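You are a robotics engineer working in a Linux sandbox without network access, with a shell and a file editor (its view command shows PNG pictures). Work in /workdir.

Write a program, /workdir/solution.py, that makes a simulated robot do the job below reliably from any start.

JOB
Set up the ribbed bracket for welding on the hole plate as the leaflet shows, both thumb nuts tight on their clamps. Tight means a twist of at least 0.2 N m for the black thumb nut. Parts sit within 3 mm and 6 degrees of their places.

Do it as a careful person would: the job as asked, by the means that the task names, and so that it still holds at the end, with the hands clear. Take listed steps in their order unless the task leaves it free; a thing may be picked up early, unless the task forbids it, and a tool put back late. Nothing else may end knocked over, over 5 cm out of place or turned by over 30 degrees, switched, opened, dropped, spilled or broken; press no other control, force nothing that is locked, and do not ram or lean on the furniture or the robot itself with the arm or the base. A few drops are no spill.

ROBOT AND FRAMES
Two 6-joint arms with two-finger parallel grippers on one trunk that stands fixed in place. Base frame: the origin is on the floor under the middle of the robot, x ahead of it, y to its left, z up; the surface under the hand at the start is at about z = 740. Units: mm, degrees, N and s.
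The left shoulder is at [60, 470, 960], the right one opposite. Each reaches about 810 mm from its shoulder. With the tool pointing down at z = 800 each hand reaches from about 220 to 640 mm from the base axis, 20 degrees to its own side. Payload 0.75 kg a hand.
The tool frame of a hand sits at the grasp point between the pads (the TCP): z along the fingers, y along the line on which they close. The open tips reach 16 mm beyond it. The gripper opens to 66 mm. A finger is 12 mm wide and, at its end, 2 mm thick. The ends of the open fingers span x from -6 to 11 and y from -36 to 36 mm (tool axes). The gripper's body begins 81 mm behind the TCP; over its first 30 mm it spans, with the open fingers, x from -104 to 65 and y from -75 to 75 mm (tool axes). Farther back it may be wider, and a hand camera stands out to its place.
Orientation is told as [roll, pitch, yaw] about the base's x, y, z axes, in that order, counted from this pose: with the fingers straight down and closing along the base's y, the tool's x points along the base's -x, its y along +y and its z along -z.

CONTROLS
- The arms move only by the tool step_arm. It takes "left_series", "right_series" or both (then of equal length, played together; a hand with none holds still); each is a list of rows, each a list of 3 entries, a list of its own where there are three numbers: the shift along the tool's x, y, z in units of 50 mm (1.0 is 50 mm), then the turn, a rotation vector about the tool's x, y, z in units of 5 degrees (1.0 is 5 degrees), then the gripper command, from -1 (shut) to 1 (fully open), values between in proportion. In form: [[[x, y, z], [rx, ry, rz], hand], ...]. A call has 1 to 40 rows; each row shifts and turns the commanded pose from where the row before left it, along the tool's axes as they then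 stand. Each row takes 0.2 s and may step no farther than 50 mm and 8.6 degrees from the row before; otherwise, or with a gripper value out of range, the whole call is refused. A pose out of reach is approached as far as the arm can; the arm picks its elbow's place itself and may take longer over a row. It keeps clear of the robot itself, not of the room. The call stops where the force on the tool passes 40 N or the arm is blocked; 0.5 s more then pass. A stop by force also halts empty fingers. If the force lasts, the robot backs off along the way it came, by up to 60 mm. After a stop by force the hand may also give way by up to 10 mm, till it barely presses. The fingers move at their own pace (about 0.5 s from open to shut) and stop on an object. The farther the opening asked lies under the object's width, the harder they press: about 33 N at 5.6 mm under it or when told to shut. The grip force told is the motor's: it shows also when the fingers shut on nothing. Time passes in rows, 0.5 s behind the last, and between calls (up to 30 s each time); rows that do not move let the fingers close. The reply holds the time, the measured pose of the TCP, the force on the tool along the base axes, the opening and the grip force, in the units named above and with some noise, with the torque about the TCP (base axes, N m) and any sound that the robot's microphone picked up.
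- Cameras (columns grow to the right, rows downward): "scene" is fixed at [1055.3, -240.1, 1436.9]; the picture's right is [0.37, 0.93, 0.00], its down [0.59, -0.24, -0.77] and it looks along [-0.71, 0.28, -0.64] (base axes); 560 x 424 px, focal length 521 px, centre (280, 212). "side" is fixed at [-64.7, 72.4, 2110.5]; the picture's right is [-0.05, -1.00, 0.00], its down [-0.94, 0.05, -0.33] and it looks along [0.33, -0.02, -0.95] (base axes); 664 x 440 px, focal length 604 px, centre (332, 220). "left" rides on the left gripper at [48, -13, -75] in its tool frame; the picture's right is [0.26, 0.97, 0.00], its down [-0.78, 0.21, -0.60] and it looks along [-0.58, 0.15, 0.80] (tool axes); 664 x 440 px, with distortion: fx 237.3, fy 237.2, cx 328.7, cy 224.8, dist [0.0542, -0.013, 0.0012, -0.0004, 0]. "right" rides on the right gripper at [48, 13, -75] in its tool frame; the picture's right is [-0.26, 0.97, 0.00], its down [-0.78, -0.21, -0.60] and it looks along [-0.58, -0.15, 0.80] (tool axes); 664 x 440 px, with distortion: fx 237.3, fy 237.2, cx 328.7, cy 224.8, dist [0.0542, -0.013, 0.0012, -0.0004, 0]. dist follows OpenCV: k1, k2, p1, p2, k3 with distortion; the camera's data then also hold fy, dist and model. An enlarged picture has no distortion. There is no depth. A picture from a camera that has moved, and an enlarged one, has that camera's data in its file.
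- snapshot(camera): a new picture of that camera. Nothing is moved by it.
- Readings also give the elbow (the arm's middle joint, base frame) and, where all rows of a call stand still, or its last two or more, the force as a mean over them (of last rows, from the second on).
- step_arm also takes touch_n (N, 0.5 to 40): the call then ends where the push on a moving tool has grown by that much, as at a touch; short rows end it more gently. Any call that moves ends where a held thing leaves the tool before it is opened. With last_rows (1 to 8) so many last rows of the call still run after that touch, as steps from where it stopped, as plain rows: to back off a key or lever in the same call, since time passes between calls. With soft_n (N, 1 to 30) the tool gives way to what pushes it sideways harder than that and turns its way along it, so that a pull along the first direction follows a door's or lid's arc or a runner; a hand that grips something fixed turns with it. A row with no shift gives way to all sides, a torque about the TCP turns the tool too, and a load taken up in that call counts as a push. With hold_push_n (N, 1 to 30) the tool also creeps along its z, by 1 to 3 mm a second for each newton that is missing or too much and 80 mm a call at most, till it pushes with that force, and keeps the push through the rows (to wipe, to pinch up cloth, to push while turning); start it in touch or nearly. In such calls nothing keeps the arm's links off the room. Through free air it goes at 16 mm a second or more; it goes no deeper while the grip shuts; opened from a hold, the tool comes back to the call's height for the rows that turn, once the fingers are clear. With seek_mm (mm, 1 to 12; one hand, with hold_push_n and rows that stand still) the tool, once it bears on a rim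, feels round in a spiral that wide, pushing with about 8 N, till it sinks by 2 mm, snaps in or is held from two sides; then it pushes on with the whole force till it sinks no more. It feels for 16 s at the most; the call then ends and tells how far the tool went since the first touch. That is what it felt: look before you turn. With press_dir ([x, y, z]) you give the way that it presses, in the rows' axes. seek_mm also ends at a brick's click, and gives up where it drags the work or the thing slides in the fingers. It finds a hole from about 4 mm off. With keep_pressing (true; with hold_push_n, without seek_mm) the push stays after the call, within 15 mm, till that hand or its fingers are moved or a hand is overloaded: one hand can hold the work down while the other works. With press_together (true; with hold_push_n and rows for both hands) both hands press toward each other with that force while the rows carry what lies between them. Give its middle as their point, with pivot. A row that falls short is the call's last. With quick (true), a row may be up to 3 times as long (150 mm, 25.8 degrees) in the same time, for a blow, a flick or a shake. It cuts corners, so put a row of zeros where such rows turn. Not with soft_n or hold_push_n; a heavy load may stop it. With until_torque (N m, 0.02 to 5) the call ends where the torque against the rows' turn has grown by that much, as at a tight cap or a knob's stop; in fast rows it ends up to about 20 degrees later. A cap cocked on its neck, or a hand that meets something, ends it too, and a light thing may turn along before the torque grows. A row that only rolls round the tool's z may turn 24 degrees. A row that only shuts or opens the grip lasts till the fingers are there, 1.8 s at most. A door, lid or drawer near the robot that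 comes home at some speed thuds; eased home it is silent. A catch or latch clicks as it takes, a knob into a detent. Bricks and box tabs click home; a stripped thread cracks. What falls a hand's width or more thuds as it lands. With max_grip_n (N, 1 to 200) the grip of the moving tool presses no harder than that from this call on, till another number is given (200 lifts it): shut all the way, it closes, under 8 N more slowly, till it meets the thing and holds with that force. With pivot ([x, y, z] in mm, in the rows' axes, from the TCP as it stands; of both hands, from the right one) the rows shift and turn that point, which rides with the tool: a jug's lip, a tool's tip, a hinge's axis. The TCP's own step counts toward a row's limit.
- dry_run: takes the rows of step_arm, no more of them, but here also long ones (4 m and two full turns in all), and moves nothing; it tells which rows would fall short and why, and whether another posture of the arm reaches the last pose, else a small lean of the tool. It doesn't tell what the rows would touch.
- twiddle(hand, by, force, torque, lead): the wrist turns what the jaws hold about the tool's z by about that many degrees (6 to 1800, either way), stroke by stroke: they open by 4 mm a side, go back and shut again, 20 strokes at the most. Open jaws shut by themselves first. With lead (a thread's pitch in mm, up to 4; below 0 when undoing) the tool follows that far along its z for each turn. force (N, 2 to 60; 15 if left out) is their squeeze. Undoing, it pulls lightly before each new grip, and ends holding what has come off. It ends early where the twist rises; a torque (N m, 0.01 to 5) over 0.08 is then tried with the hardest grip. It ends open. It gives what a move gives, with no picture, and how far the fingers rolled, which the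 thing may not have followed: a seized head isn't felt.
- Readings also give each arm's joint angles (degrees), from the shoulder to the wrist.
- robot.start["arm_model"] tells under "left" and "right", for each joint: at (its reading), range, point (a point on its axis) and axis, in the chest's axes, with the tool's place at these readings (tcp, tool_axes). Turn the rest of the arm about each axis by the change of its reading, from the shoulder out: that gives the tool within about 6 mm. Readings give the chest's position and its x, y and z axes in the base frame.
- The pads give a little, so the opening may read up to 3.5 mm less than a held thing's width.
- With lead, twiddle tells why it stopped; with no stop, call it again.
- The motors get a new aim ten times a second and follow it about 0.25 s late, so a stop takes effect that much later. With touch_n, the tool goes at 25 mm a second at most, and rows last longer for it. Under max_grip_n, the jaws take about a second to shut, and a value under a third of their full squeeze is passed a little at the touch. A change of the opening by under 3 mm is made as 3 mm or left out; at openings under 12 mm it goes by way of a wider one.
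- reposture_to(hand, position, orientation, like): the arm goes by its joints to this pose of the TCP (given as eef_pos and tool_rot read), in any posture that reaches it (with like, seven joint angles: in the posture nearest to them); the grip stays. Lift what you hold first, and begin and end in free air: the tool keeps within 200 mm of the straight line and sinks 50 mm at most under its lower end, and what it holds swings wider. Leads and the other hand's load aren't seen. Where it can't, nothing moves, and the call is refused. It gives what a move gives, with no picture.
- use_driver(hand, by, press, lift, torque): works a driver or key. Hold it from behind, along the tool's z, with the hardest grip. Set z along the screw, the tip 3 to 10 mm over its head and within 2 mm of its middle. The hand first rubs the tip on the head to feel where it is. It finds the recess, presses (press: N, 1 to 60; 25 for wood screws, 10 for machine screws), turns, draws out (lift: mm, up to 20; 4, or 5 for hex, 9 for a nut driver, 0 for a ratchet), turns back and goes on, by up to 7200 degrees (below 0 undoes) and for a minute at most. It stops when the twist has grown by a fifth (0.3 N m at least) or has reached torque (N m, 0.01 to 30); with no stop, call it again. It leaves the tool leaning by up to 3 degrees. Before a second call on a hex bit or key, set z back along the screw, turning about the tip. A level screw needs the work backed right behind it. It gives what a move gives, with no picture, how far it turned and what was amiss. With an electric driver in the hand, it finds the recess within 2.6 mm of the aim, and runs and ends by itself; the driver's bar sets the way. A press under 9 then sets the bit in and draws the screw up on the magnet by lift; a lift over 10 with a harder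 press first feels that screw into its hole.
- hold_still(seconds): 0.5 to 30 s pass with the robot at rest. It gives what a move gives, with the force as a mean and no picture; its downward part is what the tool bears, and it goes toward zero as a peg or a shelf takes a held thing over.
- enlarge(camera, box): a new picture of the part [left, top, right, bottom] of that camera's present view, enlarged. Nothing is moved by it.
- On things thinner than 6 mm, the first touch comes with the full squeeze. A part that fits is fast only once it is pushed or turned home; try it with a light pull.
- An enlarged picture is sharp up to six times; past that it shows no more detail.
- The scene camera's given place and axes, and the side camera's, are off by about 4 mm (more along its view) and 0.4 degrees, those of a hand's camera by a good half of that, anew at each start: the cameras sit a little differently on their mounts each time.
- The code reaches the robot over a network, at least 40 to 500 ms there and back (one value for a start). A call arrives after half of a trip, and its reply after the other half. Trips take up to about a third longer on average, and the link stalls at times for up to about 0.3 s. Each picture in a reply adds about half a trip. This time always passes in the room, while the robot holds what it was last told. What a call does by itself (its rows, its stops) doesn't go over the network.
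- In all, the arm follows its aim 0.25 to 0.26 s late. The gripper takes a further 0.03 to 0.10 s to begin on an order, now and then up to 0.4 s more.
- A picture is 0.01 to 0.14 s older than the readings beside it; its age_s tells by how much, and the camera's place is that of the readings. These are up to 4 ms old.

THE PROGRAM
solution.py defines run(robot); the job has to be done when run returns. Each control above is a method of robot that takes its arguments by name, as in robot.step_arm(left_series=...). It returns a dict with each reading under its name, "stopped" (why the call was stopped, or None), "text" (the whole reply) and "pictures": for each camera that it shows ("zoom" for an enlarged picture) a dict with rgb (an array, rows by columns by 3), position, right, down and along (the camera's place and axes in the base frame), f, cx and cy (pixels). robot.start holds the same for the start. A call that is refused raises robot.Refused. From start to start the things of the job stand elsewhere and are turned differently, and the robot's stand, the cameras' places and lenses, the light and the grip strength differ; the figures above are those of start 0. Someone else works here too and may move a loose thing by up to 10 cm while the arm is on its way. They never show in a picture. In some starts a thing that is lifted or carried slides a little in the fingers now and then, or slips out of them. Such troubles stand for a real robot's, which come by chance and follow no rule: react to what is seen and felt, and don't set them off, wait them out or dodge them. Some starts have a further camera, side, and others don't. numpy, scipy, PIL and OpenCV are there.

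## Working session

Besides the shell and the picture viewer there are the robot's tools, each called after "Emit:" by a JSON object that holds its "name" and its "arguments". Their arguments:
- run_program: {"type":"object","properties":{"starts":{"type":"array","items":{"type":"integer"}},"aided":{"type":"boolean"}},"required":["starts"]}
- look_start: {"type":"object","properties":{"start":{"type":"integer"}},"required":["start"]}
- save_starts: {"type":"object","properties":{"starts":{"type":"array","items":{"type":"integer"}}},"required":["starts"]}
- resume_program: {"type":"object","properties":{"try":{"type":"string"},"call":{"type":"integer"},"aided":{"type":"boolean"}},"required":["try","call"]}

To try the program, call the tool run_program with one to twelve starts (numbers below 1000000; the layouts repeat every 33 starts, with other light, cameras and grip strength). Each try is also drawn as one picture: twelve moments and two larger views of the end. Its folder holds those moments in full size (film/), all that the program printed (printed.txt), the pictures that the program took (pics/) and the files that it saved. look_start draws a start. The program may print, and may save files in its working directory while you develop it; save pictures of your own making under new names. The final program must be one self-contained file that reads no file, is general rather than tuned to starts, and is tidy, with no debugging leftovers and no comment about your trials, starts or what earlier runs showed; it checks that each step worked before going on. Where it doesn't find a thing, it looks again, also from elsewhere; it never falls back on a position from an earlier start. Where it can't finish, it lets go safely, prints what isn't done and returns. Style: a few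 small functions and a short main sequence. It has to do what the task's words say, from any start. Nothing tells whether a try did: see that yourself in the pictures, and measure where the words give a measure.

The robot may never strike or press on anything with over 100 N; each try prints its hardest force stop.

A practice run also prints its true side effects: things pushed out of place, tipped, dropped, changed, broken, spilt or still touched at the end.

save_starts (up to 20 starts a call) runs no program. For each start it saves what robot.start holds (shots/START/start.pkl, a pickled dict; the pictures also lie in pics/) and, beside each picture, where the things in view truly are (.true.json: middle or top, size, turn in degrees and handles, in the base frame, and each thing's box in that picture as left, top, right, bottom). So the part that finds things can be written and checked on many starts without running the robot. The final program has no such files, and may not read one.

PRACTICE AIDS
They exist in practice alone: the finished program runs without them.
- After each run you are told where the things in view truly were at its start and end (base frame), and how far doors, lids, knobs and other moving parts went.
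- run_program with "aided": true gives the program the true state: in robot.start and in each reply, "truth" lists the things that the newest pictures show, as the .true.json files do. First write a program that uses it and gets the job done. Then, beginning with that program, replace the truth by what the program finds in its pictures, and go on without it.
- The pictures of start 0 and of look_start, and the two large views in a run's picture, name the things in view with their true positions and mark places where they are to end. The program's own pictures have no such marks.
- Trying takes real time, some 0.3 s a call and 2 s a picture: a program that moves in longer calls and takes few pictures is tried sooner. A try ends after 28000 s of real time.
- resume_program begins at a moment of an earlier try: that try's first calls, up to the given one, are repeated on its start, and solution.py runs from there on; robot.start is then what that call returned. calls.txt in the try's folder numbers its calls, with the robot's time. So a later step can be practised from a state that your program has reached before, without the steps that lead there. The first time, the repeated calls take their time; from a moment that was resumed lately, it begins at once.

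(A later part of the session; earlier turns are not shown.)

```bash
cd /workdir && cat src/c_vision.py src/d_arm.py
```

```text
# ---------------------------------------------------------------- pictures and model fitting

BINS = 8
RANDOM = np.random.default_rng(1)


class View:
    """An undistorted picture, where it was taken from, and which of it the robot's blocks (sets of corners) hide."""

    def __init__(self, picture, pose, blocks=()):
        self.rgb, self.pose = picture["rgb"], pose
        self.f, self.centre = picture["f"], np.array([picture["cx"], picture["cy"]]) - 0.5
        self.image = cv2.GaussianBlur(np.log(self.rgb.astype(np.float32) + 30), (0, 0), 0.9)
        self.clear = np.zeros(self.rgb.shape[:2], np.uint8)
        self.clear[3:-3, 3:-3] = 1
        for corners in blocks:
            if apply(inv(pose), corners)[:, 2].min() < 5:
                continue
            hull = cv2.convexHull(self.pixels(corners).astype(np.int32))
            cv2.fillConvexPoly(self.clear, hull, 0)
            cv2.polylines(self.clear, [hull], True, 0, 2 + int(self.f / 80))
        self.maps = {}

    def pixels(self, points):
        local = apply(inv(self.pose), points)
        return local[..., :2] / np.maximum(local[..., 2:], 1.0) * self.f + self.centre

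    def index(self, pixels):
        rows, cols = self.clear.shape
        return (pixels[..., 1] + 0.5).clip(0, rows - 1).astype(int), (pixels[..., 0] + 0.5).clip(0, cols - 1).astype(int)

    def sees(self, points):
        return self.clear[self.index(self.pixels(points))] > 0

    def colours(self, points):
        return np.exp(self.image[self.index(self.pixels(points))]) - 29

    def scale(self, point):
        """Pixels to the mm."""
        return self.f / norm(point - self.pose[:3, 3])

    def edge_map(self, slack):
        """For each direction, how clear an edge lies within slack pixels: 0 to 255."""
        if 0 not in self.maps:
            dx, dy = cv2.Sobel(self.image, -1, 1, 0) / 8, cv2.Sobel(self.image, -1, 0, 1) / 8
            xx, xy, yy = (cv2.GaussianBlur((a * b).mean(2), (0, 0), 0.8) for a, b in ((dx, dx), (dx, dy), (dy, dy)))
            power = np.sqrt(np.hypot(xx - yy, 2 * xy))
            sharp = np.maximum(power - cv2.GaussianBlur(power, (0, 0), 2.5) - 0.4 * np.median(power), 0)
            twice = np.arctan2(2 * xy, xx - yy)
            clarity = 255 * sharp / (sharp + 0.006) * self.clear
            self.maps[0] = [(clarity * np.maximum(np.cos(twice - 2 * np.pi * k / BINS), 0) ** 2).astype(np.uint8) for k in range(BINS)]
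        if slack not in self.maps:
            disc = cv2.getStructuringElement(cv2.MORPH_ELLIPSE, (2 * slack - 1,) * 2)
            self.maps[slack] = np.stack([cv2.GaussianBlur(cv2.dilate(m, disc), (0, 0), 0.6 * slack) for m in self.maps[0]])
        return self.maps[slack]

    def nearest_edges(self, pixels, normals, reach):
        """Offset along the normal to the nearest edge, and that edge's strength from 0 to 1."""
        steps = np.arange(-reach - 4, reach + 4.1, 0.5)
        lines = pixels[:, None] + steps[:, None] * normals[:, None]
        across = normals[:, None, ::-1] * [1, -1]
        profile = sum(cv2.remap(self.image, (lines + k * across).astype(np.float32), None, cv2.INTER_LINEAR,
                                borderMode=cv2.BORDER_REPLICATE) for k in (-1.5, 0, 1.5)) / 3
        slope = np.sqrt(((profile[:, 2:] - profile[:, :-2]) ** 2).mean(2))
        left, mid, right = slope[:, 6:-8], slope[:, 7:-7], slope[:, 8:-6]
        sharp = np.maximum(mid - np.minimum(slope[:, 1:-13], slope[:, 13:-1]) - 0.002, 0)
        strength = sharp / (sharp + 0.008) * ((mid >= left) & (mid > right))
        offsets = steps[8:-8] + 0.25 * (left - right) / np.minimum(left - 2 * mid + right, -1e-9)
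        best = np.argmax(strength * np.exp(-(steps[8:-8] / reach) ** 2), axis=1)
        rows = np.arange(len(pixels))
        return offsets[rows, best].clip(-reach, reach), strength[rows, best]


def visible_edges(view, bodies, others=(), most=1200):
    """Points, pixels and picture normals of those edges of the bodies (shape, pose) that the view should show."""
    eye, found = view.pose[:3, 3], []
    for shape, pose in bodies:
        edges, local_eye = shape.edges, apply(inv(pose), eye)
        sight = local_eye - edges[:, :3]
        first, second = (sight * edges[:, 6:9]).sum(1) > 0, (sight * edges[:, 9:12]).sum(1) > 0
        edges = edges[np.where(edges[:, 12] > 0, first | second, first ^ second)]
        lifted = edges[:, :3] + 0.3 * unit(edges[:, 6:9] + edges[:, 9:12])
        found.append(np.c_[apply(pose, edges[:, :3]), edges[:, 3:6] @ pose[:3, :3].T, apply(pose, lifted)])
    found = np.vstack(found)
    pixels = view.pixels(found[:, :3])
    along = view.pixels(found[:, :3] + found[:, 3:6]) - pixels
    length = norm(along, axis=1)
    keep = np.flatnonzero((view.clear[view.index(pixels)] > 0) & (RANDOM.random(len(found)) < length / min(1.5, np.median(length))))
    keep = thinned(keep, 2 * most)
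    for shape, pose in [*bodies, *others]:
        keep = keep[~shape.hides(pose, found[keep, 6:], eye)]
    keep = thinned(keep, most)
    return found[keep, :3], pixels[keep], unit(along[keep])[:, ::-1] * [1, -1]


def thinned(items, most):
    return items[np.linspace(0, len(items) - 1, min(most, len(items))).astype(int)]


def direction_bins(normals):
    return np.round(np.arctan2(normals[..., 1], normals[..., 0]) / np.pi * BINS).astype(int) % BINS


def pixel_rates(view, points, about, spread):
    """How the points' pixels move with each column of spread, a step (shift, rotation vector) of one sigma."""
    moves = spread[:3].T + np.cross(np.radians(spread[3:].T), (points - about)[:, None])
    return (view.pixels(points[:, None] + 0.01 * moves) - view.pixels(points)[:, None]) / 0.01


def search_steps(view, pixels, normals, rates):
    """The few steps, in sigmas, that lay the most edge samples on edges: a coarse-to-fine random search."""
    size, bins = rates.shape[1], direction_bins(normals)
    flat = rates.transpose(1, 0, 2).reshape(size, -1).astype(np.float32)
    metric = flat @ flat.T / len(pixels)
    width = np.sqrt(np.trace(metric))
    steps = np.vstack([np.zeros(size), RANDOM.normal(size=(int(np.clip(6 * width ** 2, 200, 2500)), size)) * 1.2])
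    for slack in [s for s in (13, 8, 5, 3, 2, 1) if s <= max(2.0, width / 2.5)]:
        for _ in range(2):
            spots = pixels.astype(np.float32) + (steps.astype(np.float32) @ flat).reshape(len(steps), -1, 2)
            scores = view.edge_map(slack)[(bins, *view.index(spots))].mean(1) / 255 - 0.004 * (steps ** 2).sum(1)
            best = distinct(steps[np.argsort(-scores)[:250]], metric, slack, 8)
            jitter = np.linalg.cholesky(inv(metric * size / slack ** 2 + 2 * np.eye(size)))
            steps = np.vstack([best, *(b + RANDOM.normal(size=(70, size)) @ jitter.T for b in best)])
    return best[:3]


def distinct(steps, metric, apart, count):
    kept = []
    while len(steps) and len(kept) < count:
        kept.append(steps[0])
        away = steps - steps[0]
        steps = steps[((away @ metric) * away).sum(1) > apart ** 2]
    return np.array(kept)


class Fit:
    """A step in sigmas of a spread, the weight (inverse covariance) that backs it, and the share of edges confirmed."""

    def __init__(self, about, spread, step=np.zeros(6), weight=np.eye(6), score=0.0, count=0):
        self.about, self.spread, self.step, self.weight, self.score, self.count = about, spread, step, weight, score, count
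        self.motion = motion(spread @ step, about)


def settle_fit(view, bodies, others, about, spread, step):
    """Least squares on the nearest edges, from the given step in sigmas."""
    for reach in (3.0, 2.0):
        moved = motion(spread @ step, about)
        points, _, normals = visible_edges(view, [(shape, moved @ pose) for shape, pose in bodies], others)
        if len(points) < 12:
            return Fit(about, spread)
        points = apply(inv(moved), points)
        for _ in range(3):
            now = apply(motion(spread @ step, about), points)
            offsets, strength = view.nearest_edges(view.pixels(now), normals, reach)
            rates = (pixel_rates(view, now, about + spread[:3] @ step, spread) * normals[:, None]).sum(2)
            trust = strength / (1 + (offsets / (0.35 * reach)) ** 2) ** 2 * min(1, 300 / len(points))
            weight = (rates.T * trust) @ rates + np.eye(6)
            step = step + np.linalg.solve(weight, (rates.T * trust) @ offsets - step)
    return Fit(about, spread, step, weight, np.mean(strength * np.exp(-offsets ** 2)) - 0.002 * step @ step, len(points))


def fit(view, bodies, about, spread, others=()):
    """Move the bodies as one, within the doubt given as spread about a point, till their edges lie on the picture's."""
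    points, pixels, normals = visible_edges(view, bodies, others, most=200)
    if len(points) < 12:
        return Fit(about, spread)
    steps = search_steps(view, pixels, normals, pixel_rates(view, points, about, spread))
    return max((settle_fit(view, bodies, others, about, spread, step) for step in steps), key=lambda f: f.score)


def fused(fits):
    """What fits of the same thing in different views tell together."""
    weight = sum(f.weight - np.eye(6) for f in fits) + np.eye(6)
    step = np.linalg.solve(weight, sum(f.weight @ f.step for f in fits))
    return Fit(fits[0].about, fits[0].spread, step, weight, np.mean([f.score for f in fits]), sum(f.count for f in fits))


def sweep(view, shape, attitudes, spots, cell):
    """Lay the shape in each attitude on each of the spots, a cell apart; the best (score, pose) of each neighbourhood."""
    tiles = spots[:, :2] // (30 + shape.radius) @ [1000, 1]
    found = []
    for tile in np.unique(tiles):
        near = spots[tiles == tile]
        centre = near.mean(0)
        edge_map = view.edge_map(min((2, 3, 5, 8, 13), key=lambda s: abs(s - 0.7 * cell * view.scale(centre))))
        options = []
        for attitude in attitudes:
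            points, _, normals = visible_edges(view, [(shape, shift(*centre) @ attitude)], most=80)
            if len(points) >= 12:
                bins, index = direction_bins(normals), view.index(view.pixels(points + (near - centre)[:, None]))
                scores = (edge_map[(bins, *index)] - 0.4 * edge_map[(bins - BINS // 2, *index)]).mean(1) / 255
                options.append((scores.max(), shift(*near[scores.argmax()]) @ attitude))
        found += sorted(options, key=lambda option: -option[0])[:2]
    return sorted(found, key=lambda option: -option[0])


def grid(low, high, cell, z=0.0):
    x, y = np.meshgrid(*(np.arange(a, b, cell) for a, b in zip(low, high)))
    return np.c_[x.ravel(), y.ravel(), np.full(x.size, z)]


def camera_pose(picture):
    return frame(Rotation.from_matrix(np.c_[picture["right"], picture["down"], picture["along"]]).as_matrix(), picture["position"])


def picture_of(robot, camera, pose, points):
    """An enlarged picture that takes in the points, from the camera that stands at the pose."""
    lens, local = robot.start["pictures"][camera], apply(inv(pose), points)
    size = np.array(lens["rgb"].shape[1::-1])
    pixels = (local[:, :2] / np.maximum(local[:, 2:], 1.0) * lens["f"] * 1.02 + [lens["cx"], lens["cy"]]).clip(0, size)
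    half = size / 2 * np.clip(((np.ptp(pixels, axis=0) + 16) / size).max(), 1 / 6, 1)
    centre = np.clip((pixels.min(0) + pixels.max(0)) / 2, half, size - half)
    return robot.enlarge(camera=camera, box=[round(v) for v in (*(centre - half), *(centre + half))])["pictures"]["zoom"]


# ---------------------------------------------------------------- the arms

UPPER_ARM, FOREARM = 305.8, 300.0
AXES, LINKS = (2, 1, 1, 0, 1, 0), (0, 0, UPPER_ARM, FOREARM, 0, 0)
HAND = frame([[0, 0, 1], [0, 1, 0], [-1, 0, 0]], (199.8, 0, 0))
JOINT_LOW, JOINT_HIGH = np.array([-110, -150, 19, -135, 11, -166]), np.array([110, -10.5, 152, 135, 119, 166])
JOINT_EASE = np.array([10, 10, 24, 50, 22, 30])
PARKED = np.array([0.0, -100, 105, 0, 85, 0])
MASSES = [(1, 200, 0.8), (2, 170, 0.7), (5, 80, 0.8)]  # link, mm along it, kg
BALLS = np.array([(1, x, 0, 0, 55) for x in range(60, 310, 60)] + [(2, x, 0, 0, 42) for x in range(50, 301, 50)]
                 + [(6, 0, 0, -2, 37), (6, 0, 0, -150, 48), (6, -75, 0, -112, 46)]
                 + [(6, 0, y, z, 42) for y in (-36, 36) for z in (-48, -90)])  # link, place on it, radius
SAG = np.array([0, 0.15, 0.135, 0, 0, 0])  # degrees per N m of the arm's own weight
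GIVE = np.array([1.3, 0.28, 0.25, 0.73, 1.55, 5.5])  # degrees per N m of load
FRICTION = np.array([0.14, 0.15, 0.33, 0.12, 0.13, 0.07])  # degrees by which a joint trails
FRICTION_RISE = np.array([0, 0.09, 0, 0, 0, 0])  # more of them per N m
FLEX = np.array([0, 0.1, 0.1, 0, 0, 0])  # degrees per N m that the readings do not show
MODEL_DOUBT = np.r_[8, 8, 8, 0.15, 0.15, 0.6, [2.0] * 6, 0, 0.05, 0.08, 0.15, 0.15, 0, 2, 2, 2, 0.4, 0.4, 0.4]
LOCAL_DOUBT = np.r_[[0.4] * 3, [0.12] * 3]


def chain(q):
    """The frames of the six joints and of the tool, from the shoulder."""
    frames = [SAME]
    for axis, link, degrees in zip(AXES, LINKS, np.moveaxis(q, -1, 0)):
        frames.append(frames[-1] @ shift(link, 0, 0) @ turn(axis, degrees))
    return np.stack([*frames[1:], frames[-1] @ HAND], -3)


def joints_for(tool):
    """The inverse of chain; out of reach the elbow comes out straight."""
    wrist = tool @ inv(HAND)
    x, y, z = np.moveaxis(wrist[..., :3, 3], -1, 0)
    reach = np.sqrt(x * x + y * y + z * z).clip(10, UPPER_ARM + FOREARM - 0.01)
    lift = np.arctan2(z, np.hypot(x, y)) + np.arccos((UPPER_ARM ** 2 + reach ** 2 - FOREARM ** 2) / (2 * UPPER_ARM * reach))
    bend = np.arccos((reach ** 2 - UPPER_ARM ** 2 - FOREARM ** 2) / (2 * UPPER_ARM * FOREARM))
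    waist = np.arctan2(y, x)
    m = turn(1, np.degrees(lift - bend)) @ turn(2, -np.degrees(waist)) @ wrist
    return np.degrees(np.stack([waist, -lift, bend, np.arctan2(m[..., 1, 0], -m[..., 2, 0]),
                                np.arccos(m[..., 0, 0].clip(-1, 1)), np.arctan2(m[..., 0, 1], m[..., 0, 2])], -1))


def torques(q, load):
    """Gravity's torques on the joints in N m: of the arm's own weight, and of a load in kg at the tool."""
    frames = chain(q)
    levers = np.stack([np.cross(UP, frames[..., k, :3, axis]) for k, axis in enumerate(AXES)], -2) * -0.00981

    def weight_at(link, along):
        point = frames[..., link, :3, 3] + along * frames[..., link, :3, 0]
        return ((point[..., None, :] - frames[..., :6, :3, 3]) * levers).sum(-1) * (np.arange(6) <= link)
    return sum(kg * weight_at(link, along) for link, along, kg in MASSES), load * weight_at(6, 0)


def strain(q):
    """How awkward a posture is: 0 at ease, endless beyond the joints' useful range."""
    room = np.minimum(q - JOINT_LOW, JOINT_HIGH - q)
    return np.where((room < 0).any(-1), np.inf, 3 * (ramp(-room, -JOINT_EASE, 0) ** 2).sum(-1))


def paced(path, pace):
    """A path of the joints cut into rows of at most pace mm, with a gentle start and stop."""
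    tools = chain(path)[:, 6]
    steps = inv(tools[:-1]) @ tools[1:]
    rows = np.maximum(norm(steps[:, :3, 3], axis=1) / pace, norm(rotvec(steps[:, :3, :3]), axis=1) / 7.5)
    lengths = np.r_[0, np.cumsum(rows + 1e-9)]
    count = min(int(lengths[-1]) + 3, int(3 * lengths[-1]) + 1)
    speeds = np.minimum(np.minimum(np.arange(count), np.arange(count)[::-1]) + 1, 3)
    return np.stack([np.interp(np.cumsum(speeds) / speeds.sum() * lengths[-1], lengths, joint) for joint in path.T], 1)


def between(start, end, shares):
    step = gap(start, end)
    return np.array([frame(rot(share * step[3:]) @ start[:3, :3], start[:3, 3] + share * step[:3]) for share in shares])


class Arm:
    """One arm: a model of where its tool truly is, and a controller that allows for its sag and friction."""

    def __init__(self, robot, name):
        self.robot, self.name, self.side = robot, name, 1 if name == "left" else -1
        self.shoulder = shift(60, 470 * self.side, 960)
        self.base = shift(-500, 0, -765)
        self.command = self.part = self.grasp = self.hold = self.other = None
        self.errors, self.covariance = np.zeros(30), np.diag(np.r_[MODEL_DOUBT, LOCAL_DOUBT] ** 2)
        self.trim, self.opening, self.load = np.zeros(6), OPEN, 0.0
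        self.read(robot.start)
        self.checked_at, self.in_step = self.q, False
        self.mount = self.told_mount = inv(self.reading) @ camera_pose(robot.start["pictures"][name])

    def call(self, control, **arguments):
        """Use one of the robot's controls and take both arms' readings from the reply."""
        try:
            reply = getattr(self.robot, control)(**arguments)
        except self.robot.Refused as refusal:
            raise Mishap(f"the {self.name} arm refused a move: {refusal}")
        self.read(reply)
        self.other.read(reply)
        short = "out of reach" in reply["text"]
        if reply["stopped"] or short:
            self.command, self.in_step = self.reading, False
        for arm in (self, self.other):
            if arm.part and arm.width < arm.grasp.width / 2 - 0.5:
                part = arm.forget_part()
                part.lose()
                raise Mishap(f"the {part.kind.name} slipped out of the fingers")
        if short:
            raise Mishap(f"the {self.name} arm cannot reach there")
        if reply["stopped"]:
            raise Halt(f"the {self.name} arm was stopped: {reply['stopped']}")

    def forget_part(self):
        """Note that the held part is now on its own, where the hand has it."""
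        part, self.part, self.load = self.part, None, 0.0
        part.pose = self.pose @ self.hold
        return part

    def read(self, reply):
        axes = Rotation.from_euler("xyz", reply[self.name + "_tool_rot"], degrees=True).as_matrix()
        self.reading = frame(axes, reply[self.name + "_eef_pos"]) @ DOWN
        self.q = joints_for(inv(self.shoulder) @ self.reading)
        self.width, self.force = reply[self.name + "_gripper_width"], np.array(reply[self.name + "_contact_force"])
        self.twist = reply[self.name + "_torque"][2]

    def bends(self, q, errors):
        return errors[6:12] + (FLEX + errors[12:18]) * sum(torques(q, self.load))

    def frames(self, q, errors=None):
        """Where the joints and the tool truly are at these readings."""
        errors = self.errors if errors is None else errors
        frames = motion(errors[:6]) @ self.base @ self.shoulder @ chain(q + self.bends(q, errors))
        frames[..., 6, :, :] = frames[..., 6, :, :] @ motion(errors[18:24] + errors[24:])
        return frames

    @property
    def pose(self):
        return self.frames(self.q)[6]

    def solve(self, tool):
        """The readings at which the tool truly has this pose."""
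        errors = self.errors
        true = joints_for(inv(motion(errors[:6]) @ self.base @ self.shoulder) @ tool @ inv(motion(errors[18:24] + errors[24:])))
        q = true - self.bends(true - errors[6:12], errors)
        return np.where(true[..., 2:3] < 5, true, q)

    def balls(self, q):
        """Centres and radii of balls that cover the arm and what it holds."""
        held = apply(self.hold, thinned(self.part.kind.shape.corners, 16)) if self.part else []
        balls = np.vstack([BALLS, *((6, *point, 12) for point in held)])
        frames = self.frames(q)[..., balls[:, 0].astype(int), :3, :]
        return (frames @ np.c_[balls[:, 1:4], np.ones(len(balls))][..., None])[..., 0], balls[:, 4]

    def blocks(self):
        """Sets of corners that cover the gripper and the forearm."""
        pose, cube = self.pose, 36 * np.array(list(itertools.product((-1, 1), repeat=3)))
        return ([apply(pose, corners + [0, side * self.width / 2, 0]) for corners, side in BLOCKS]
                + [centre + cube for centre in self.balls(self.q)[0][:11]])

    def picture(self, points):
        return picture_of(self.robot, self.name, self.pose @ self.mount, points)

    def find_fingertips(self):
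        """Learn how the camera truly sits on the hand, from its own open fingertips."""
        tips = Fingertips()
        view = View(self.picture(apply(self.pose, tips.edges[:, :3] * 1.2)), self.told_mount)
        found = fit(view, [(tips, SAME)], self.told_mount[:3, 3], doubt(2.5, 0.25))
        note("fingertips", self.name, found, view, [(tips, SAME)])  #D
        self.mount = inv(found.motion) @ self.told_mount
        return found.score > 0.6

    def sighting(self, errors, camera):
        """The step by which the world would seem moved, seen from the camera's pose, if the model had these errors."""
        return gap(SAME, camera @ inv(self.frames(self.q, errors)[6] @ self.mount))

    def sighting_rates(self, errors, camera):
        here = self.sighting(errors, camera)
        return np.array([self.sighting(errors + nudge, camera) - here for nudge in np.eye(30) * 0.01]).T / 0.01

    def register(self, view, bodies, others=(), least=0.4):
        """Fit the known bodies in the view; if they are there, correct the view's pose and the arm's model."""
        fade = np.r_[np.ones(24), [np.exp(-norm(self.q - self.checked_at) / 25)] * 6]
        start, covariance = self.errors * fade, self.covariance * np.outer(fade, fade)
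        covariance[24:, 24:] += np.diag(LOCAL_DOUBT ** 2 * (1.1 - fade[24:] ** 2))
        rates = self.sighting_rates(start, view.pose)
        spread = 1.5 * np.linalg.cholesky(rates @ covariance @ rates.T)
        found = fit(view, bodies, np.zeros(3), spread, others)
        note("register", self.name, found, view, bodies, others)  #D
        if found.score < least or found.count < 60:
            return False
        errors, noise = start, spread @ inv(found.weight) @ spread.T
        for _ in range(3):
            rates = self.sighting_rates(errors, view.pose)
            gain = covariance @ rates.T @ inv(rates @ covariance @ rates.T + noise)
            errors = start + gain @ (spread @ found.step - self.sighting(errors, view.pose) + rates @ (errors - start))
        self.errors, self.covariance, self.checked_at = errors, covariance - gain @ rates @ covariance, self.q
        view.pose = inv(found.motion) @ view.pose
        return True

    def reposture(self, q):
        """Go to a posture through free air; after that the commanded pose is known."""
        self.command, self.in_step = self.shoulder @ chain(self.neutral(q))[6], True
        angles = Rotation.from_matrix((self.command @ DOWN)[:3, :3]).as_euler("xyz", degrees=True)
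        like = np.insert(q * [-self.side, 1, 1, -self.side, 1, -self.side] + [0, 78.8, 11.2, 0, 0, 0], 2, 0)
        self.call("reposture_to", hand=self.name, position=self.command[:3, 3].tolist(), orientation=angles.tolist(), like=like.tolist())

    def neutral(self, q, press=0.0):
        """The order that balances the arm at q, pressing down with so many newtons."""
        own, load = torques(q, self.load - press / 9.81)
        return q - SAG * own - GIVE * load + self.trim

    def order(self, aims):
        """Send the arm through these joint orders, a row each."""
        rows, grip = [], float(2 * self.opening / OPEN - 1)
        for aim in self.shoulder @ chain(np.array(aims))[:, 6]:
            step = gap(SAME, inv(self.command) @ aim)
            for pose in between(self.command, aim, np.linspace(0, 1, int(max(norm(step[:3]) / 49, norm(step[3:]) / 8.5)) + 2)[1:]):
                step, self.command = gap(SAME, inv(self.command) @ pose), pose
                rows.append([(step[:3] / 50).tolist(), (step[3:] / 5).tolist(), grip])
        for first in range(0, len(rows), 40):
            self.call("step_arm", **{self.name + "_series": rows[first:first + 40]})

    def lead(self, path, press):
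        """Lead the joints along a path, ahead by their friction; tells for each how surely it had to move."""
        stirred = np.tanh((abs(path - self.q).max(0) / 0.1) ** 3)
        ways = np.tanh(np.diff(path, axis=0, prepend=[self.q]) / 0.02)
        ways[-1] = np.tanh((path[-1] - (path[-4] if len(path) > 3 else self.q)) / 0.02)
        aims = self.neutral(path, press) + (FRICTION + FRICTION_RISE * abs(sum(torques(path, self.load)))) * ways * stirred
        self.order([*aims, aims[-1]])
        return stirred

    def follow(self, path, free=True, press=0.0):
        """Go along a path of the joints, more slowly after a stop; in free air, learn from where they land."""
        for tries_left in (2, 1, 0):
            try:
                before = self.q  #D
                stirred = self.lead(path, press)
                break
            except Halt:
                if not tries_left:
                    raise
                path = paced(np.vstack([self.q, path[norm(path - self.q, axis=1).argmin():]]), 4 * tries_left)
        trace(self, before, path, free)  #D
        if free:
            miss = (path[-1] - self.q).clip(-1.5, 1.5)
            self.trim += (miss - 0.8 * miss.clip(-0.3, 0.3)) * stirred

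    def line(self, start, end):
        return self.solve(between(start, end, np.linspace(0, 1, 12)))

    def move(self, tool, pace=30.0, free=True):
        """Move the tool in a straight line."""
        path = self.line(self.pose, tool)
        if abs(path - path.clip(JOINT_LOW, JOINT_HIGH)).max() > 6:
            raise Mishap(f"the {self.name} arm cannot reach there")
        self.follow(paced(path, pace), free)

    def settle(self, tool, points, sideways, upward, free=True):
        """Nudge the tool till the points on it are that near their places; tells the miss as a share of that."""
        for tries_left in (3, 2, 1, 0):
            misses = abs(apply(tool, points) - apply(self.pose, points))
            miss = max(norm(misses[:, :2], axis=1).max() / sideways, misses[:, 2].max() / upward)
            note("settle", self.name, tries_left, miss, gap(self.pose, tool))  #D
            if miss < 1 or not tries_left:
                return miss
            self.move(tool, 10, free)

    def wiggle(self, tool, radius):
        """Aim at a pose that the tool is kept from, circling about it."""
        shares = np.linspace(0, 1, 22)[1:]
        offsets = radius * np.sin(np.pi * shares) ** 0.5 * np.array([np.cos(4 * np.pi * shares), np.sin(4 * np.pi * shares)])
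        self.follow(self.solve(np.array([shift(x, y, 0) @ tool for x, y in offsets.T])), free=False)

    def relax(self):
        """Stay, with no more push on the joints than bears the arm and its load."""
        self.order([self.neutral(self.q)])

    def grip(self, opening):
        self.opening, before = opening, self.width
        for _ in range(2):
            if abs(self.width - before) < 1 and abs(self.width - opening) > 2:
                self.call("step_arm", **{self.name + "_series": [[[0, 0, 0], [0, 0, 0], float(2 * opening / OPEN - 1)]]})
```

```bash
cd /workdir && cat src/e_cell.py src/f_find.py
```

```text
# ---------------------------------------------------------------- the work cell: room, ways and viewpoints

SIGHT = unit(np.array([-0.3, 0, 1]))  # a ray of the hand's camera that passes well clear of the fingers
ATTITUDES = (turn(2, np.arange(0, 360, 15))[:, None, None] @ turn(1, np.arange(1, 82, 10))[:, None]
             @ turn(2, np.arange(0, 360, 30)) @ DOWN).reshape(-1, 4, 4)
ROBOT_STAND = [(0, 0, 368, 2000, 835), (60, 470, 270, 260, 870), (60, -470, 270, 260, 870)]  # base frame: x, y, sizes, top
BULGES = [np.array([0, -lift - 0.55 * pull, 0.5 * lift + pull, 0, 0.5 * lift - 0.45 * pull, 0])
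          for lift in (0, 5, 12, 22) for pull in (0, 15, 40)]


class Relief:
    """The heights of all that stands on the table, on a grid of 1 mm."""
    LOW, SIZE, MARGINS = np.array([-460, -620]), np.array([800, 1240]), (0, 2, 4, 7, 12)

    def __init__(self, bodies, base):
        heights = np.full(self.SIZE, TABLE, np.float32)
        stand = [(*apply(base, (x, y, 0))[:2], length, width, top + base[2, 3] - TABLE) for x, y, length, width, top in ROBOT_STAND]
        for x, y, length, width, height in FURNITURE + stand:
            (x0, x1), (y0, y1) = self.index(outline(length, width, 0, x, y)[[2, 0]])
            heights[x0:x1 + 1, y0:y1 + 1] = TABLE + height
        for shape, pose in bodies:
            points = apply(pose, shape.solid)
            np.maximum.at(heights, self.index(points), points[:, 2] + 0.2)
        self.levels = [cv2.morphologyEx(heights, cv2.MORPH_CLOSE, np.ones((3, 3)))]
        for grow in np.diff(self.MARGINS):
            self.levels.append(cv2.dilate(self.levels[-1], cv2.getStructuringElement(cv2.MORPH_ELLIPSE, (2 * grow + 1,) * 2)))
        self.wide = np.maximum(cv2.dilate(heights, np.ones((81, 81))), 27)

    def index(self, points):
        return tuple(np.moveaxis((points[..., :2] - self.LOW + 0.5).clip(0, self.SIZE - 1).astype(int), -1, 0))

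    def height(self, points, level=0):
        return self.levels[level][self.index(points)]

    def room(self, points):
        """How far each point is from the nearest thing, up to 12 mm; below zero inside one."""
        index, inner = self.index(points), (-np.inf, *self.MARGINS)
        return np.min([np.maximum(points[..., 2] - level[index], least + 0.9) for level, least in zip(self.levels, inner)], 0).clip(None, 12)

    def too_low(self, centres, radii):
        """By how much balls must rise to pass safely over everything."""
        return (self.wide[self.index(centres)] + radii + 3 - centres[..., 2]).max(-1).clip(0)


def into_leaflet(centres, radii=0.0):
    """How deep balls reach into the space where the leaflet may lean."""
    x, y, z = np.moveaxis(centres, -1, 0)
    return (np.min([(x - 160) * 0.866 - (z - TABLE) * 0.5, 300 - abs(y), 260 - z], 0) + radii).max(-1).clip(0)


class Cell:
    """The two arms and all that is known of the parts."""

    def __init__(self, robot):
        self.robot, self.arms = robot, [Arm(robot, "left"), Arm(robot, "right")]
        self.arms[0].other, self.arms[1].other = self.arms[::-1]
        self.parts = [Part(kind) for kind, places in LEAFLET for _ in places]
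        self.phantoms = {}

    def lying(self, *but):
        """The parts that are known to lie or stand somewhere."""
        return [part for part in self.parts if part.pose is not None and part not in (*but, *(arm.part for arm in self.arms))]

    def fixture(self, *but):
        return [(HOLE_PLATE, SAME)] + [part.body for part in self.lying(*but) if part.place is not None]

    def bodies(self, *but):
        return [(HOLE_PLATE, SAME)] + [part.body for part in self.lying(*but)]

    def relief(self, *but, also=()):
        return Relief([*self.bodies(*but), *also], motion(self.arms[0].errors[:6]) @ self.arms[0].base)

    def too_near(self, arm, q):
        """By how much postures of an arm come too near the other arm."""
        (centres, radii), (others, other_radii) = arm.balls(q), arm.other.balls(arm.other.q)
        return (radii[:, None] + other_radii + 20 - norm(centres[..., None, :] - others, axis=-1)).max((-1, -2)).clip(0)

    def way(self, arm, tool):
        """Paths up, across and down to a pose of the tool."""
        relief, shares = self.relief(), np.linspace(0, 1, 25)[:, None]
        rise, fall = (arm.line(pose, shift(0, 0, relief.too_low(*arm.balls(arm.solve(pose)))) @ pose) for pose in (arm.pose, tool))
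        arcs = np.array([rise[-1] + shares * (fall[-1] - rise[-1]) + np.sin(np.pi * shares) * bulge for bulge in BULGES])
        arcs = arcs.clip(JOINT_LOW - 2, JOINT_HIGH + 2)
        balls, near = arm.balls(arcs), self.too_near(arm, arcs)
        best = np.argmin((relief.too_low(*balls) + into_leaflet(*balls) + near).sum(1) + norm(BULGES, axis=1))
        return [path.clip(JOINT_LOW - 2, JOINT_HIGH + 2) for path in (rise, arcs[best], fall[::-1])]

    def rise(self, arm):
        """Lift a hand clear of everything, and make sure of its commanded pose."""
        rise = self.way(arm, arm.pose)[0]
        arm.follow(paced(rise, 15), free=False)
        if not arm.in_step:
            arm.reposture(rise[-1])

    def travel(self, arm, tool, polite=False):
        """Bring the tool to a pose; the other arm is parked first, unless this one is to be polite."""
        if not polite:
            self.park(arm.other)
        if not arm.in_step:
            self.rise(arm)
        arm.follow(np.vstack([paced(path, 45 if arm.part is None else 35) for path in self.way(arm, tool)]))

    def park(self, arm):
        if abs(arm.q - PARKED).max() > 3:
            self.travel(arm, arm.frames(PARKED)[6], polite=True)

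    def viewpoint(self, arm, target, distances, dislike):
        """A pose of the tool from which its camera sees the target, or None; dislike(rays, postures) ranks them."""
        tools, rays = np.repeat(ATTITUDES, len(distances), 0), np.repeat(ATTITUDES[:, :3, :3] @ SIGHT, len(distances), 0)
        further = np.tile(distances, len(ATTITUDES))
        tools[:, :3, 3] = target - tools[:, :3, :3] @ arm.mount[:3, 3] - further[:, None] * rays
        q = arm.solve(tools)
        cost = strain(q) + dislike(rays, q) + abs(further - distances[0]) / 60 + abs(q - arm.q).max(1) / 60
        best = np.argsort(cost)[:min(np.isfinite(cost).sum(), 600)]
        balls = arm.balls(q[best])
        clear = self.relief().too_low(*balls) + into_leaflet(balls[0], balls[1] + 15) + self.too_near(arm, q[best]) == 0
        return tools[best[clear][0]] if clear.any() else None

    def look(self, arm, points):
        """A view of the points from where the hand is."""
        picture = arm.picture(points)
        return View(picture, arm.pose @ arm.mount, arm.blocks()[:len(FINGER_BLOCKS)] + arm.other.blocks())

    def go_and_look(self, arm, points, distances, dislike):
        self.park(arm.other)
        tool = self.viewpoint(arm, points.mean(0), distances, dislike)
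        if tool is None:
            return None
        try:
            self.travel(arm, tool)
        except Mishap:
            self.rise(arm)
            return None
        return self.look(arm, points)


def looking_down(rays, q):
    return angle(rays, -UP) / 10


def looking_along(way, roll=None):
    return lambda rays, q: angle(rays, unit(np.array(way))) / 8 + (0 if roll is None else abs(q[:, 5] - roll) / 20)


# ---------------------------------------------------------------- finding the station and learning the arms

def station_views(cell, area):
    """Views in the base frame and how far off they may be: from the fixed cameras first, then from the hands."""
    for camera in ("scene", "side"):
        if camera in cell.robot.start["pictures"]:
            pose = camera_pose(cell.robot.start["pictures"][camera])
            yield View(picture_of(cell.robot, camera, pose, area), pose), doubt(6, (0.5, 0.5, 3))
    for arm in cell.arms:
        view = cell.go_and_look(arm, apply(arm.base, area), (420, 480), looking_down)
        cell.park(arm)
        if view:
            view.pose = inv(arm.base) @ view.pose
            yield view, doubt(15, 3)


def find_station(cell):
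    """Find the hole plate roughly, and so the station's frame."""
    spots = grid((380, -220), (660, 180), 8, 765)
    for view, spread in station_views(cell, np.c_[outline(420, 690, 0, 520, -20), [765] * 4]):
        guesses = [pose for _, pose in sweep(view, HOLE_PLATE, turn(2, np.arange(-12, 13, 4)), spots, 8)[:4]]
        found, guess = max(((fit(view, [(HOLE_PLATE, g)], g[:3, 3], spread), g) for g in guesses), key=lambda pair: pair[0].score)
        note("station", "", found, view, [(HOLE_PLATE, guess)])  #D
        if found.score > 0.42:
            pose = found.motion @ guess
            for arm in cell.arms:
                arm.base = inv(shift(*pose[:3, 3]) @ turn(2, rotvec(pose[:3, :3])[2]))
            return
    raise Mishap("the hole plate was not found")


def calibrate(cell, arm):
    """Learn the arm's errors by looking at the hole plate from several sides."""
    side, seen = -arm.side, 0
    looks = [((0.2, 0.2 * side, -1), None, 300), ((0.3, 0.3 * side, -1), 80 * side, 240), ((0.4, side, -0.7), None, 330),
             ((1, 0.1 * side, -0.8), -70 * side, 260), ((0.1, 0.5 * side, -1), -150 * side, 230),
             ((0.5, 0.5 * side, -1), None, 200), ((0.3, 0, -1), None, 380), ((0, 0.6 * side, -1), None, 380)]
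    for way, roll, distance in looks:
        distances = (distance, distance + 60, distance + 120) if seen else (360, 420)
        view = cell.go_and_look(arm, HOLE_PLATE.corners * (1.05 if seen else 1.3), distances, looking_along(way, roll))
        seen += bool(view and arm.register(view, cell.fixture()))
        if seen == 6:
            break
    if seen < 3:
        raise Mishap(f"the {arm.name} hand's camera does not make out the hole plate")


def wake_up(cell):
    for arm in cell.arms:
        arm.reposture(PARKED)
        arm.grip(OPEN)
        for waist in (10, 20, -10, 0):
            if arm.find_fingertips():
                break
            arm.reposture(PARKED + [waist * arm.side, 0, 0, 0, -waist, 0])
    find_station(cell)


def survey_views(cell, arm):
    """Views from above that cover the arm's half of the table."""
    for x, y in SURVEY_SPOTS:
        view = cell.go_and_look(arm, np.c_[outline(210, 290, 0, x, y * arm.side), [TABLE] * 4], (330, 400, 480), looking_down)
        if view:
            yield view


# ---------------------------------------------------------------- finding the parts

SURVEY_SPOTS = ((-170, 100), (-170, 340), (-20, 250), (30, 400), (170, 320), (140, 100))


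def has_tint(colours, tint):
    red, green, blue = np.moveaxis(np.log(colours + 8), -1, 0)
    warm, yellow = red - green, green - blue
    grey = warm + yellow < 0.2
    return {"brass": yellow - warm > 0.2, "orange": (warm > 0.3) | (green > 5.35) & (yellow > 0.06),
            "steel": grey & (green > 4.0), "black": grey & (green < 5.0)}[tint]


def spins_freely(kind, pose):
    return len(kind.turns) > 2 and abs(pose[2, 2]) > 0.95


def resting_doubt(kind, pose, sideways):
    """How far a part that was seen to rest in a pose may be from it."""
    upright = spins_freely(kind, pose) or kind.name in RACK_SLOTS and pose[2, 2] > 0.95
    turns = (0.6, 0.6, 0.01 if spins_freely(kind, pose) else 1.5) if upright else (4, 4, 1.5 * sideways)
    return doubt((sideways, sideways, 1.5 if upright else 1 + kind.shape.radius / 25), turns)


def guesses(view, kind, relief, area, apart):
    """The most likely poses of a kind of part in a view; with apart, only where it stands out by its colour."""
    small = kind.shape.radius < 50
    spots = grid(*area, 3 if small else 6)
    heights = relief.height(spots, 1)
    spots[:, 2] = heights if small else np.maximum(heights - 4, TABLE + 6)
    spots, found = spots[view.sees(spots) & ((heights < TABLE + 12) | (not apart))], []

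    def tinted(centres, diameter):
        return has_tint(view.colours(centres[:, None] + np.c_[circle(diameter)[::5], np.zeros(8)]), kind.tint).sum(1)
    for rest in kind.rests:
        middle = apply(rest, kind.shape.middle)
        likely = spots[tinted(spots + middle, 12 if small else 40) >= 5]
        if apart:
            likely = likely[tinted(likely + middle, 2 * kind.shape.radius + 10 if small else 110) <= (3 if small else 6)]
        yaws = [0] if spins_freely(kind, rest) else np.arange(0, 360, 15) if small else np.arange(0, 180, 7.5)
        found += [(score, pose, view) for score, pose in sweep(view, kind.shape, turn(2, yaws) @ rest, likely, 3 if small else 6)[:4]]
    return found


def stands_out(view, kind, pose):
    """From 0 to 1: how well the part's colour fills its outline, and ends there."""
    inside, middle = apply(pose, thinned(kind.shape.solid, 80)), apply(pose, kind.shape.middle)
    rim = apply(pose, kind.shape.corners)
    rim = rim[cv2.convexHull(view.pixels(rim).astype(np.float32), returnPoints=False)[:, 0]]
    outward = unit(np.cross(np.cross(middle - view.pose[:3, 3], rim - middle), middle - view.pose[:3, 3]))
    filled, spilled = (has_tint(view.colours(p[view.sees(p)]), kind.tint).sum() / max(view.sees(p).sum(), 1) for p in (inside, rim + 4 * outward))
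    return min(filled / 0.8, 1) * (1 - 0.6 * spilled)


def judge(views, kind, pose, others):
    """How well the views that show a part confirm it in a pose, and that pose as they see it."""
    middle, body = apply(pose, kind.shape.middle), [(kind.shape, pose)]
    showing = [view for view in views if view.sees(apply(pose, thinned(kind.shape.solid, 80))).mean() > 0.55]
    fits = [fit(view, body, middle, doubt(2, 0.3), others) for view in showing]
    weights = [min(f.count, 150) for f in fits]
    if sum(weights) < 25:
        return 0, pose
    scores = [f.score * (0.4 + 0.6 * stands_out(view, kind, f.motion @ pose)) for f, view in zip(fits, showing)]
    return np.average(scores, weights=weights), fused(fits).motion @ pose


def overlaps(kind, pose, bodies):
    inside = apply(pose, thinned(kind.shape.solid, 200))
    return any((shape.distance(apply(inv(there), inside)) < 0).mean() > 0.15 for shape, there in bodies)


def identify(cell, kind, views, area, apart, hints=()):
    """Give the lost parts of a kind the poses at which the views show such parts; hints are poses worth a try."""
    lost = sorted((part for part in cell.parts if part.kind is kind and part.pose is None), key=lambda part: part.failures)
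    if not lost:
        return
    poses, known = [*RACK_SLOTS.get(kind.name, []), *hints], cell.bodies() + cell.phantoms.get(kind, [])
    if not (kind.name in RACK_SLOTS and apart):
        relief = cell.relief()
        ranked = sorted((guess for view in views for guess in guesses(view, kind, relief, area, apart)), key=lambda guess: -guess[0])
        ranked = [guess for guess in ranked if not overlaps(kind, guess[1], known)][:10 + 6 * len(lost)]
        fits = [(fit(view, [(kind.shape, pose)], apply(pose, kind.shape.middle), resting_doubt(kind, pose, 3.5)), pose) for _, pose, view in ranked]
        poses = poses + [f.motion @ pose for f, pose in sorted(fits, key=lambda pair: -pair[0].score)[:4 + 4 * len(lost)] if f.score > 0.35]
    for score, pose in sorted((judge(views, kind, pose, cell.bodies()) for pose in poses), key=lambda option: -option[0]):
        note("option", kind.name, score, apply(pose, kind.shape.middle), pose[:3, 2])  #D
        least = 0.25 if kind.name in RACK_SLOTS and pose[2, 2] > 0.95 else 0.42 if apart else 0.3
        if lost and score > least and not overlaps(kind, pose, cell.bodies() + cell.phantoms.get(kind, [])):
            lost.pop().pose = pose
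```

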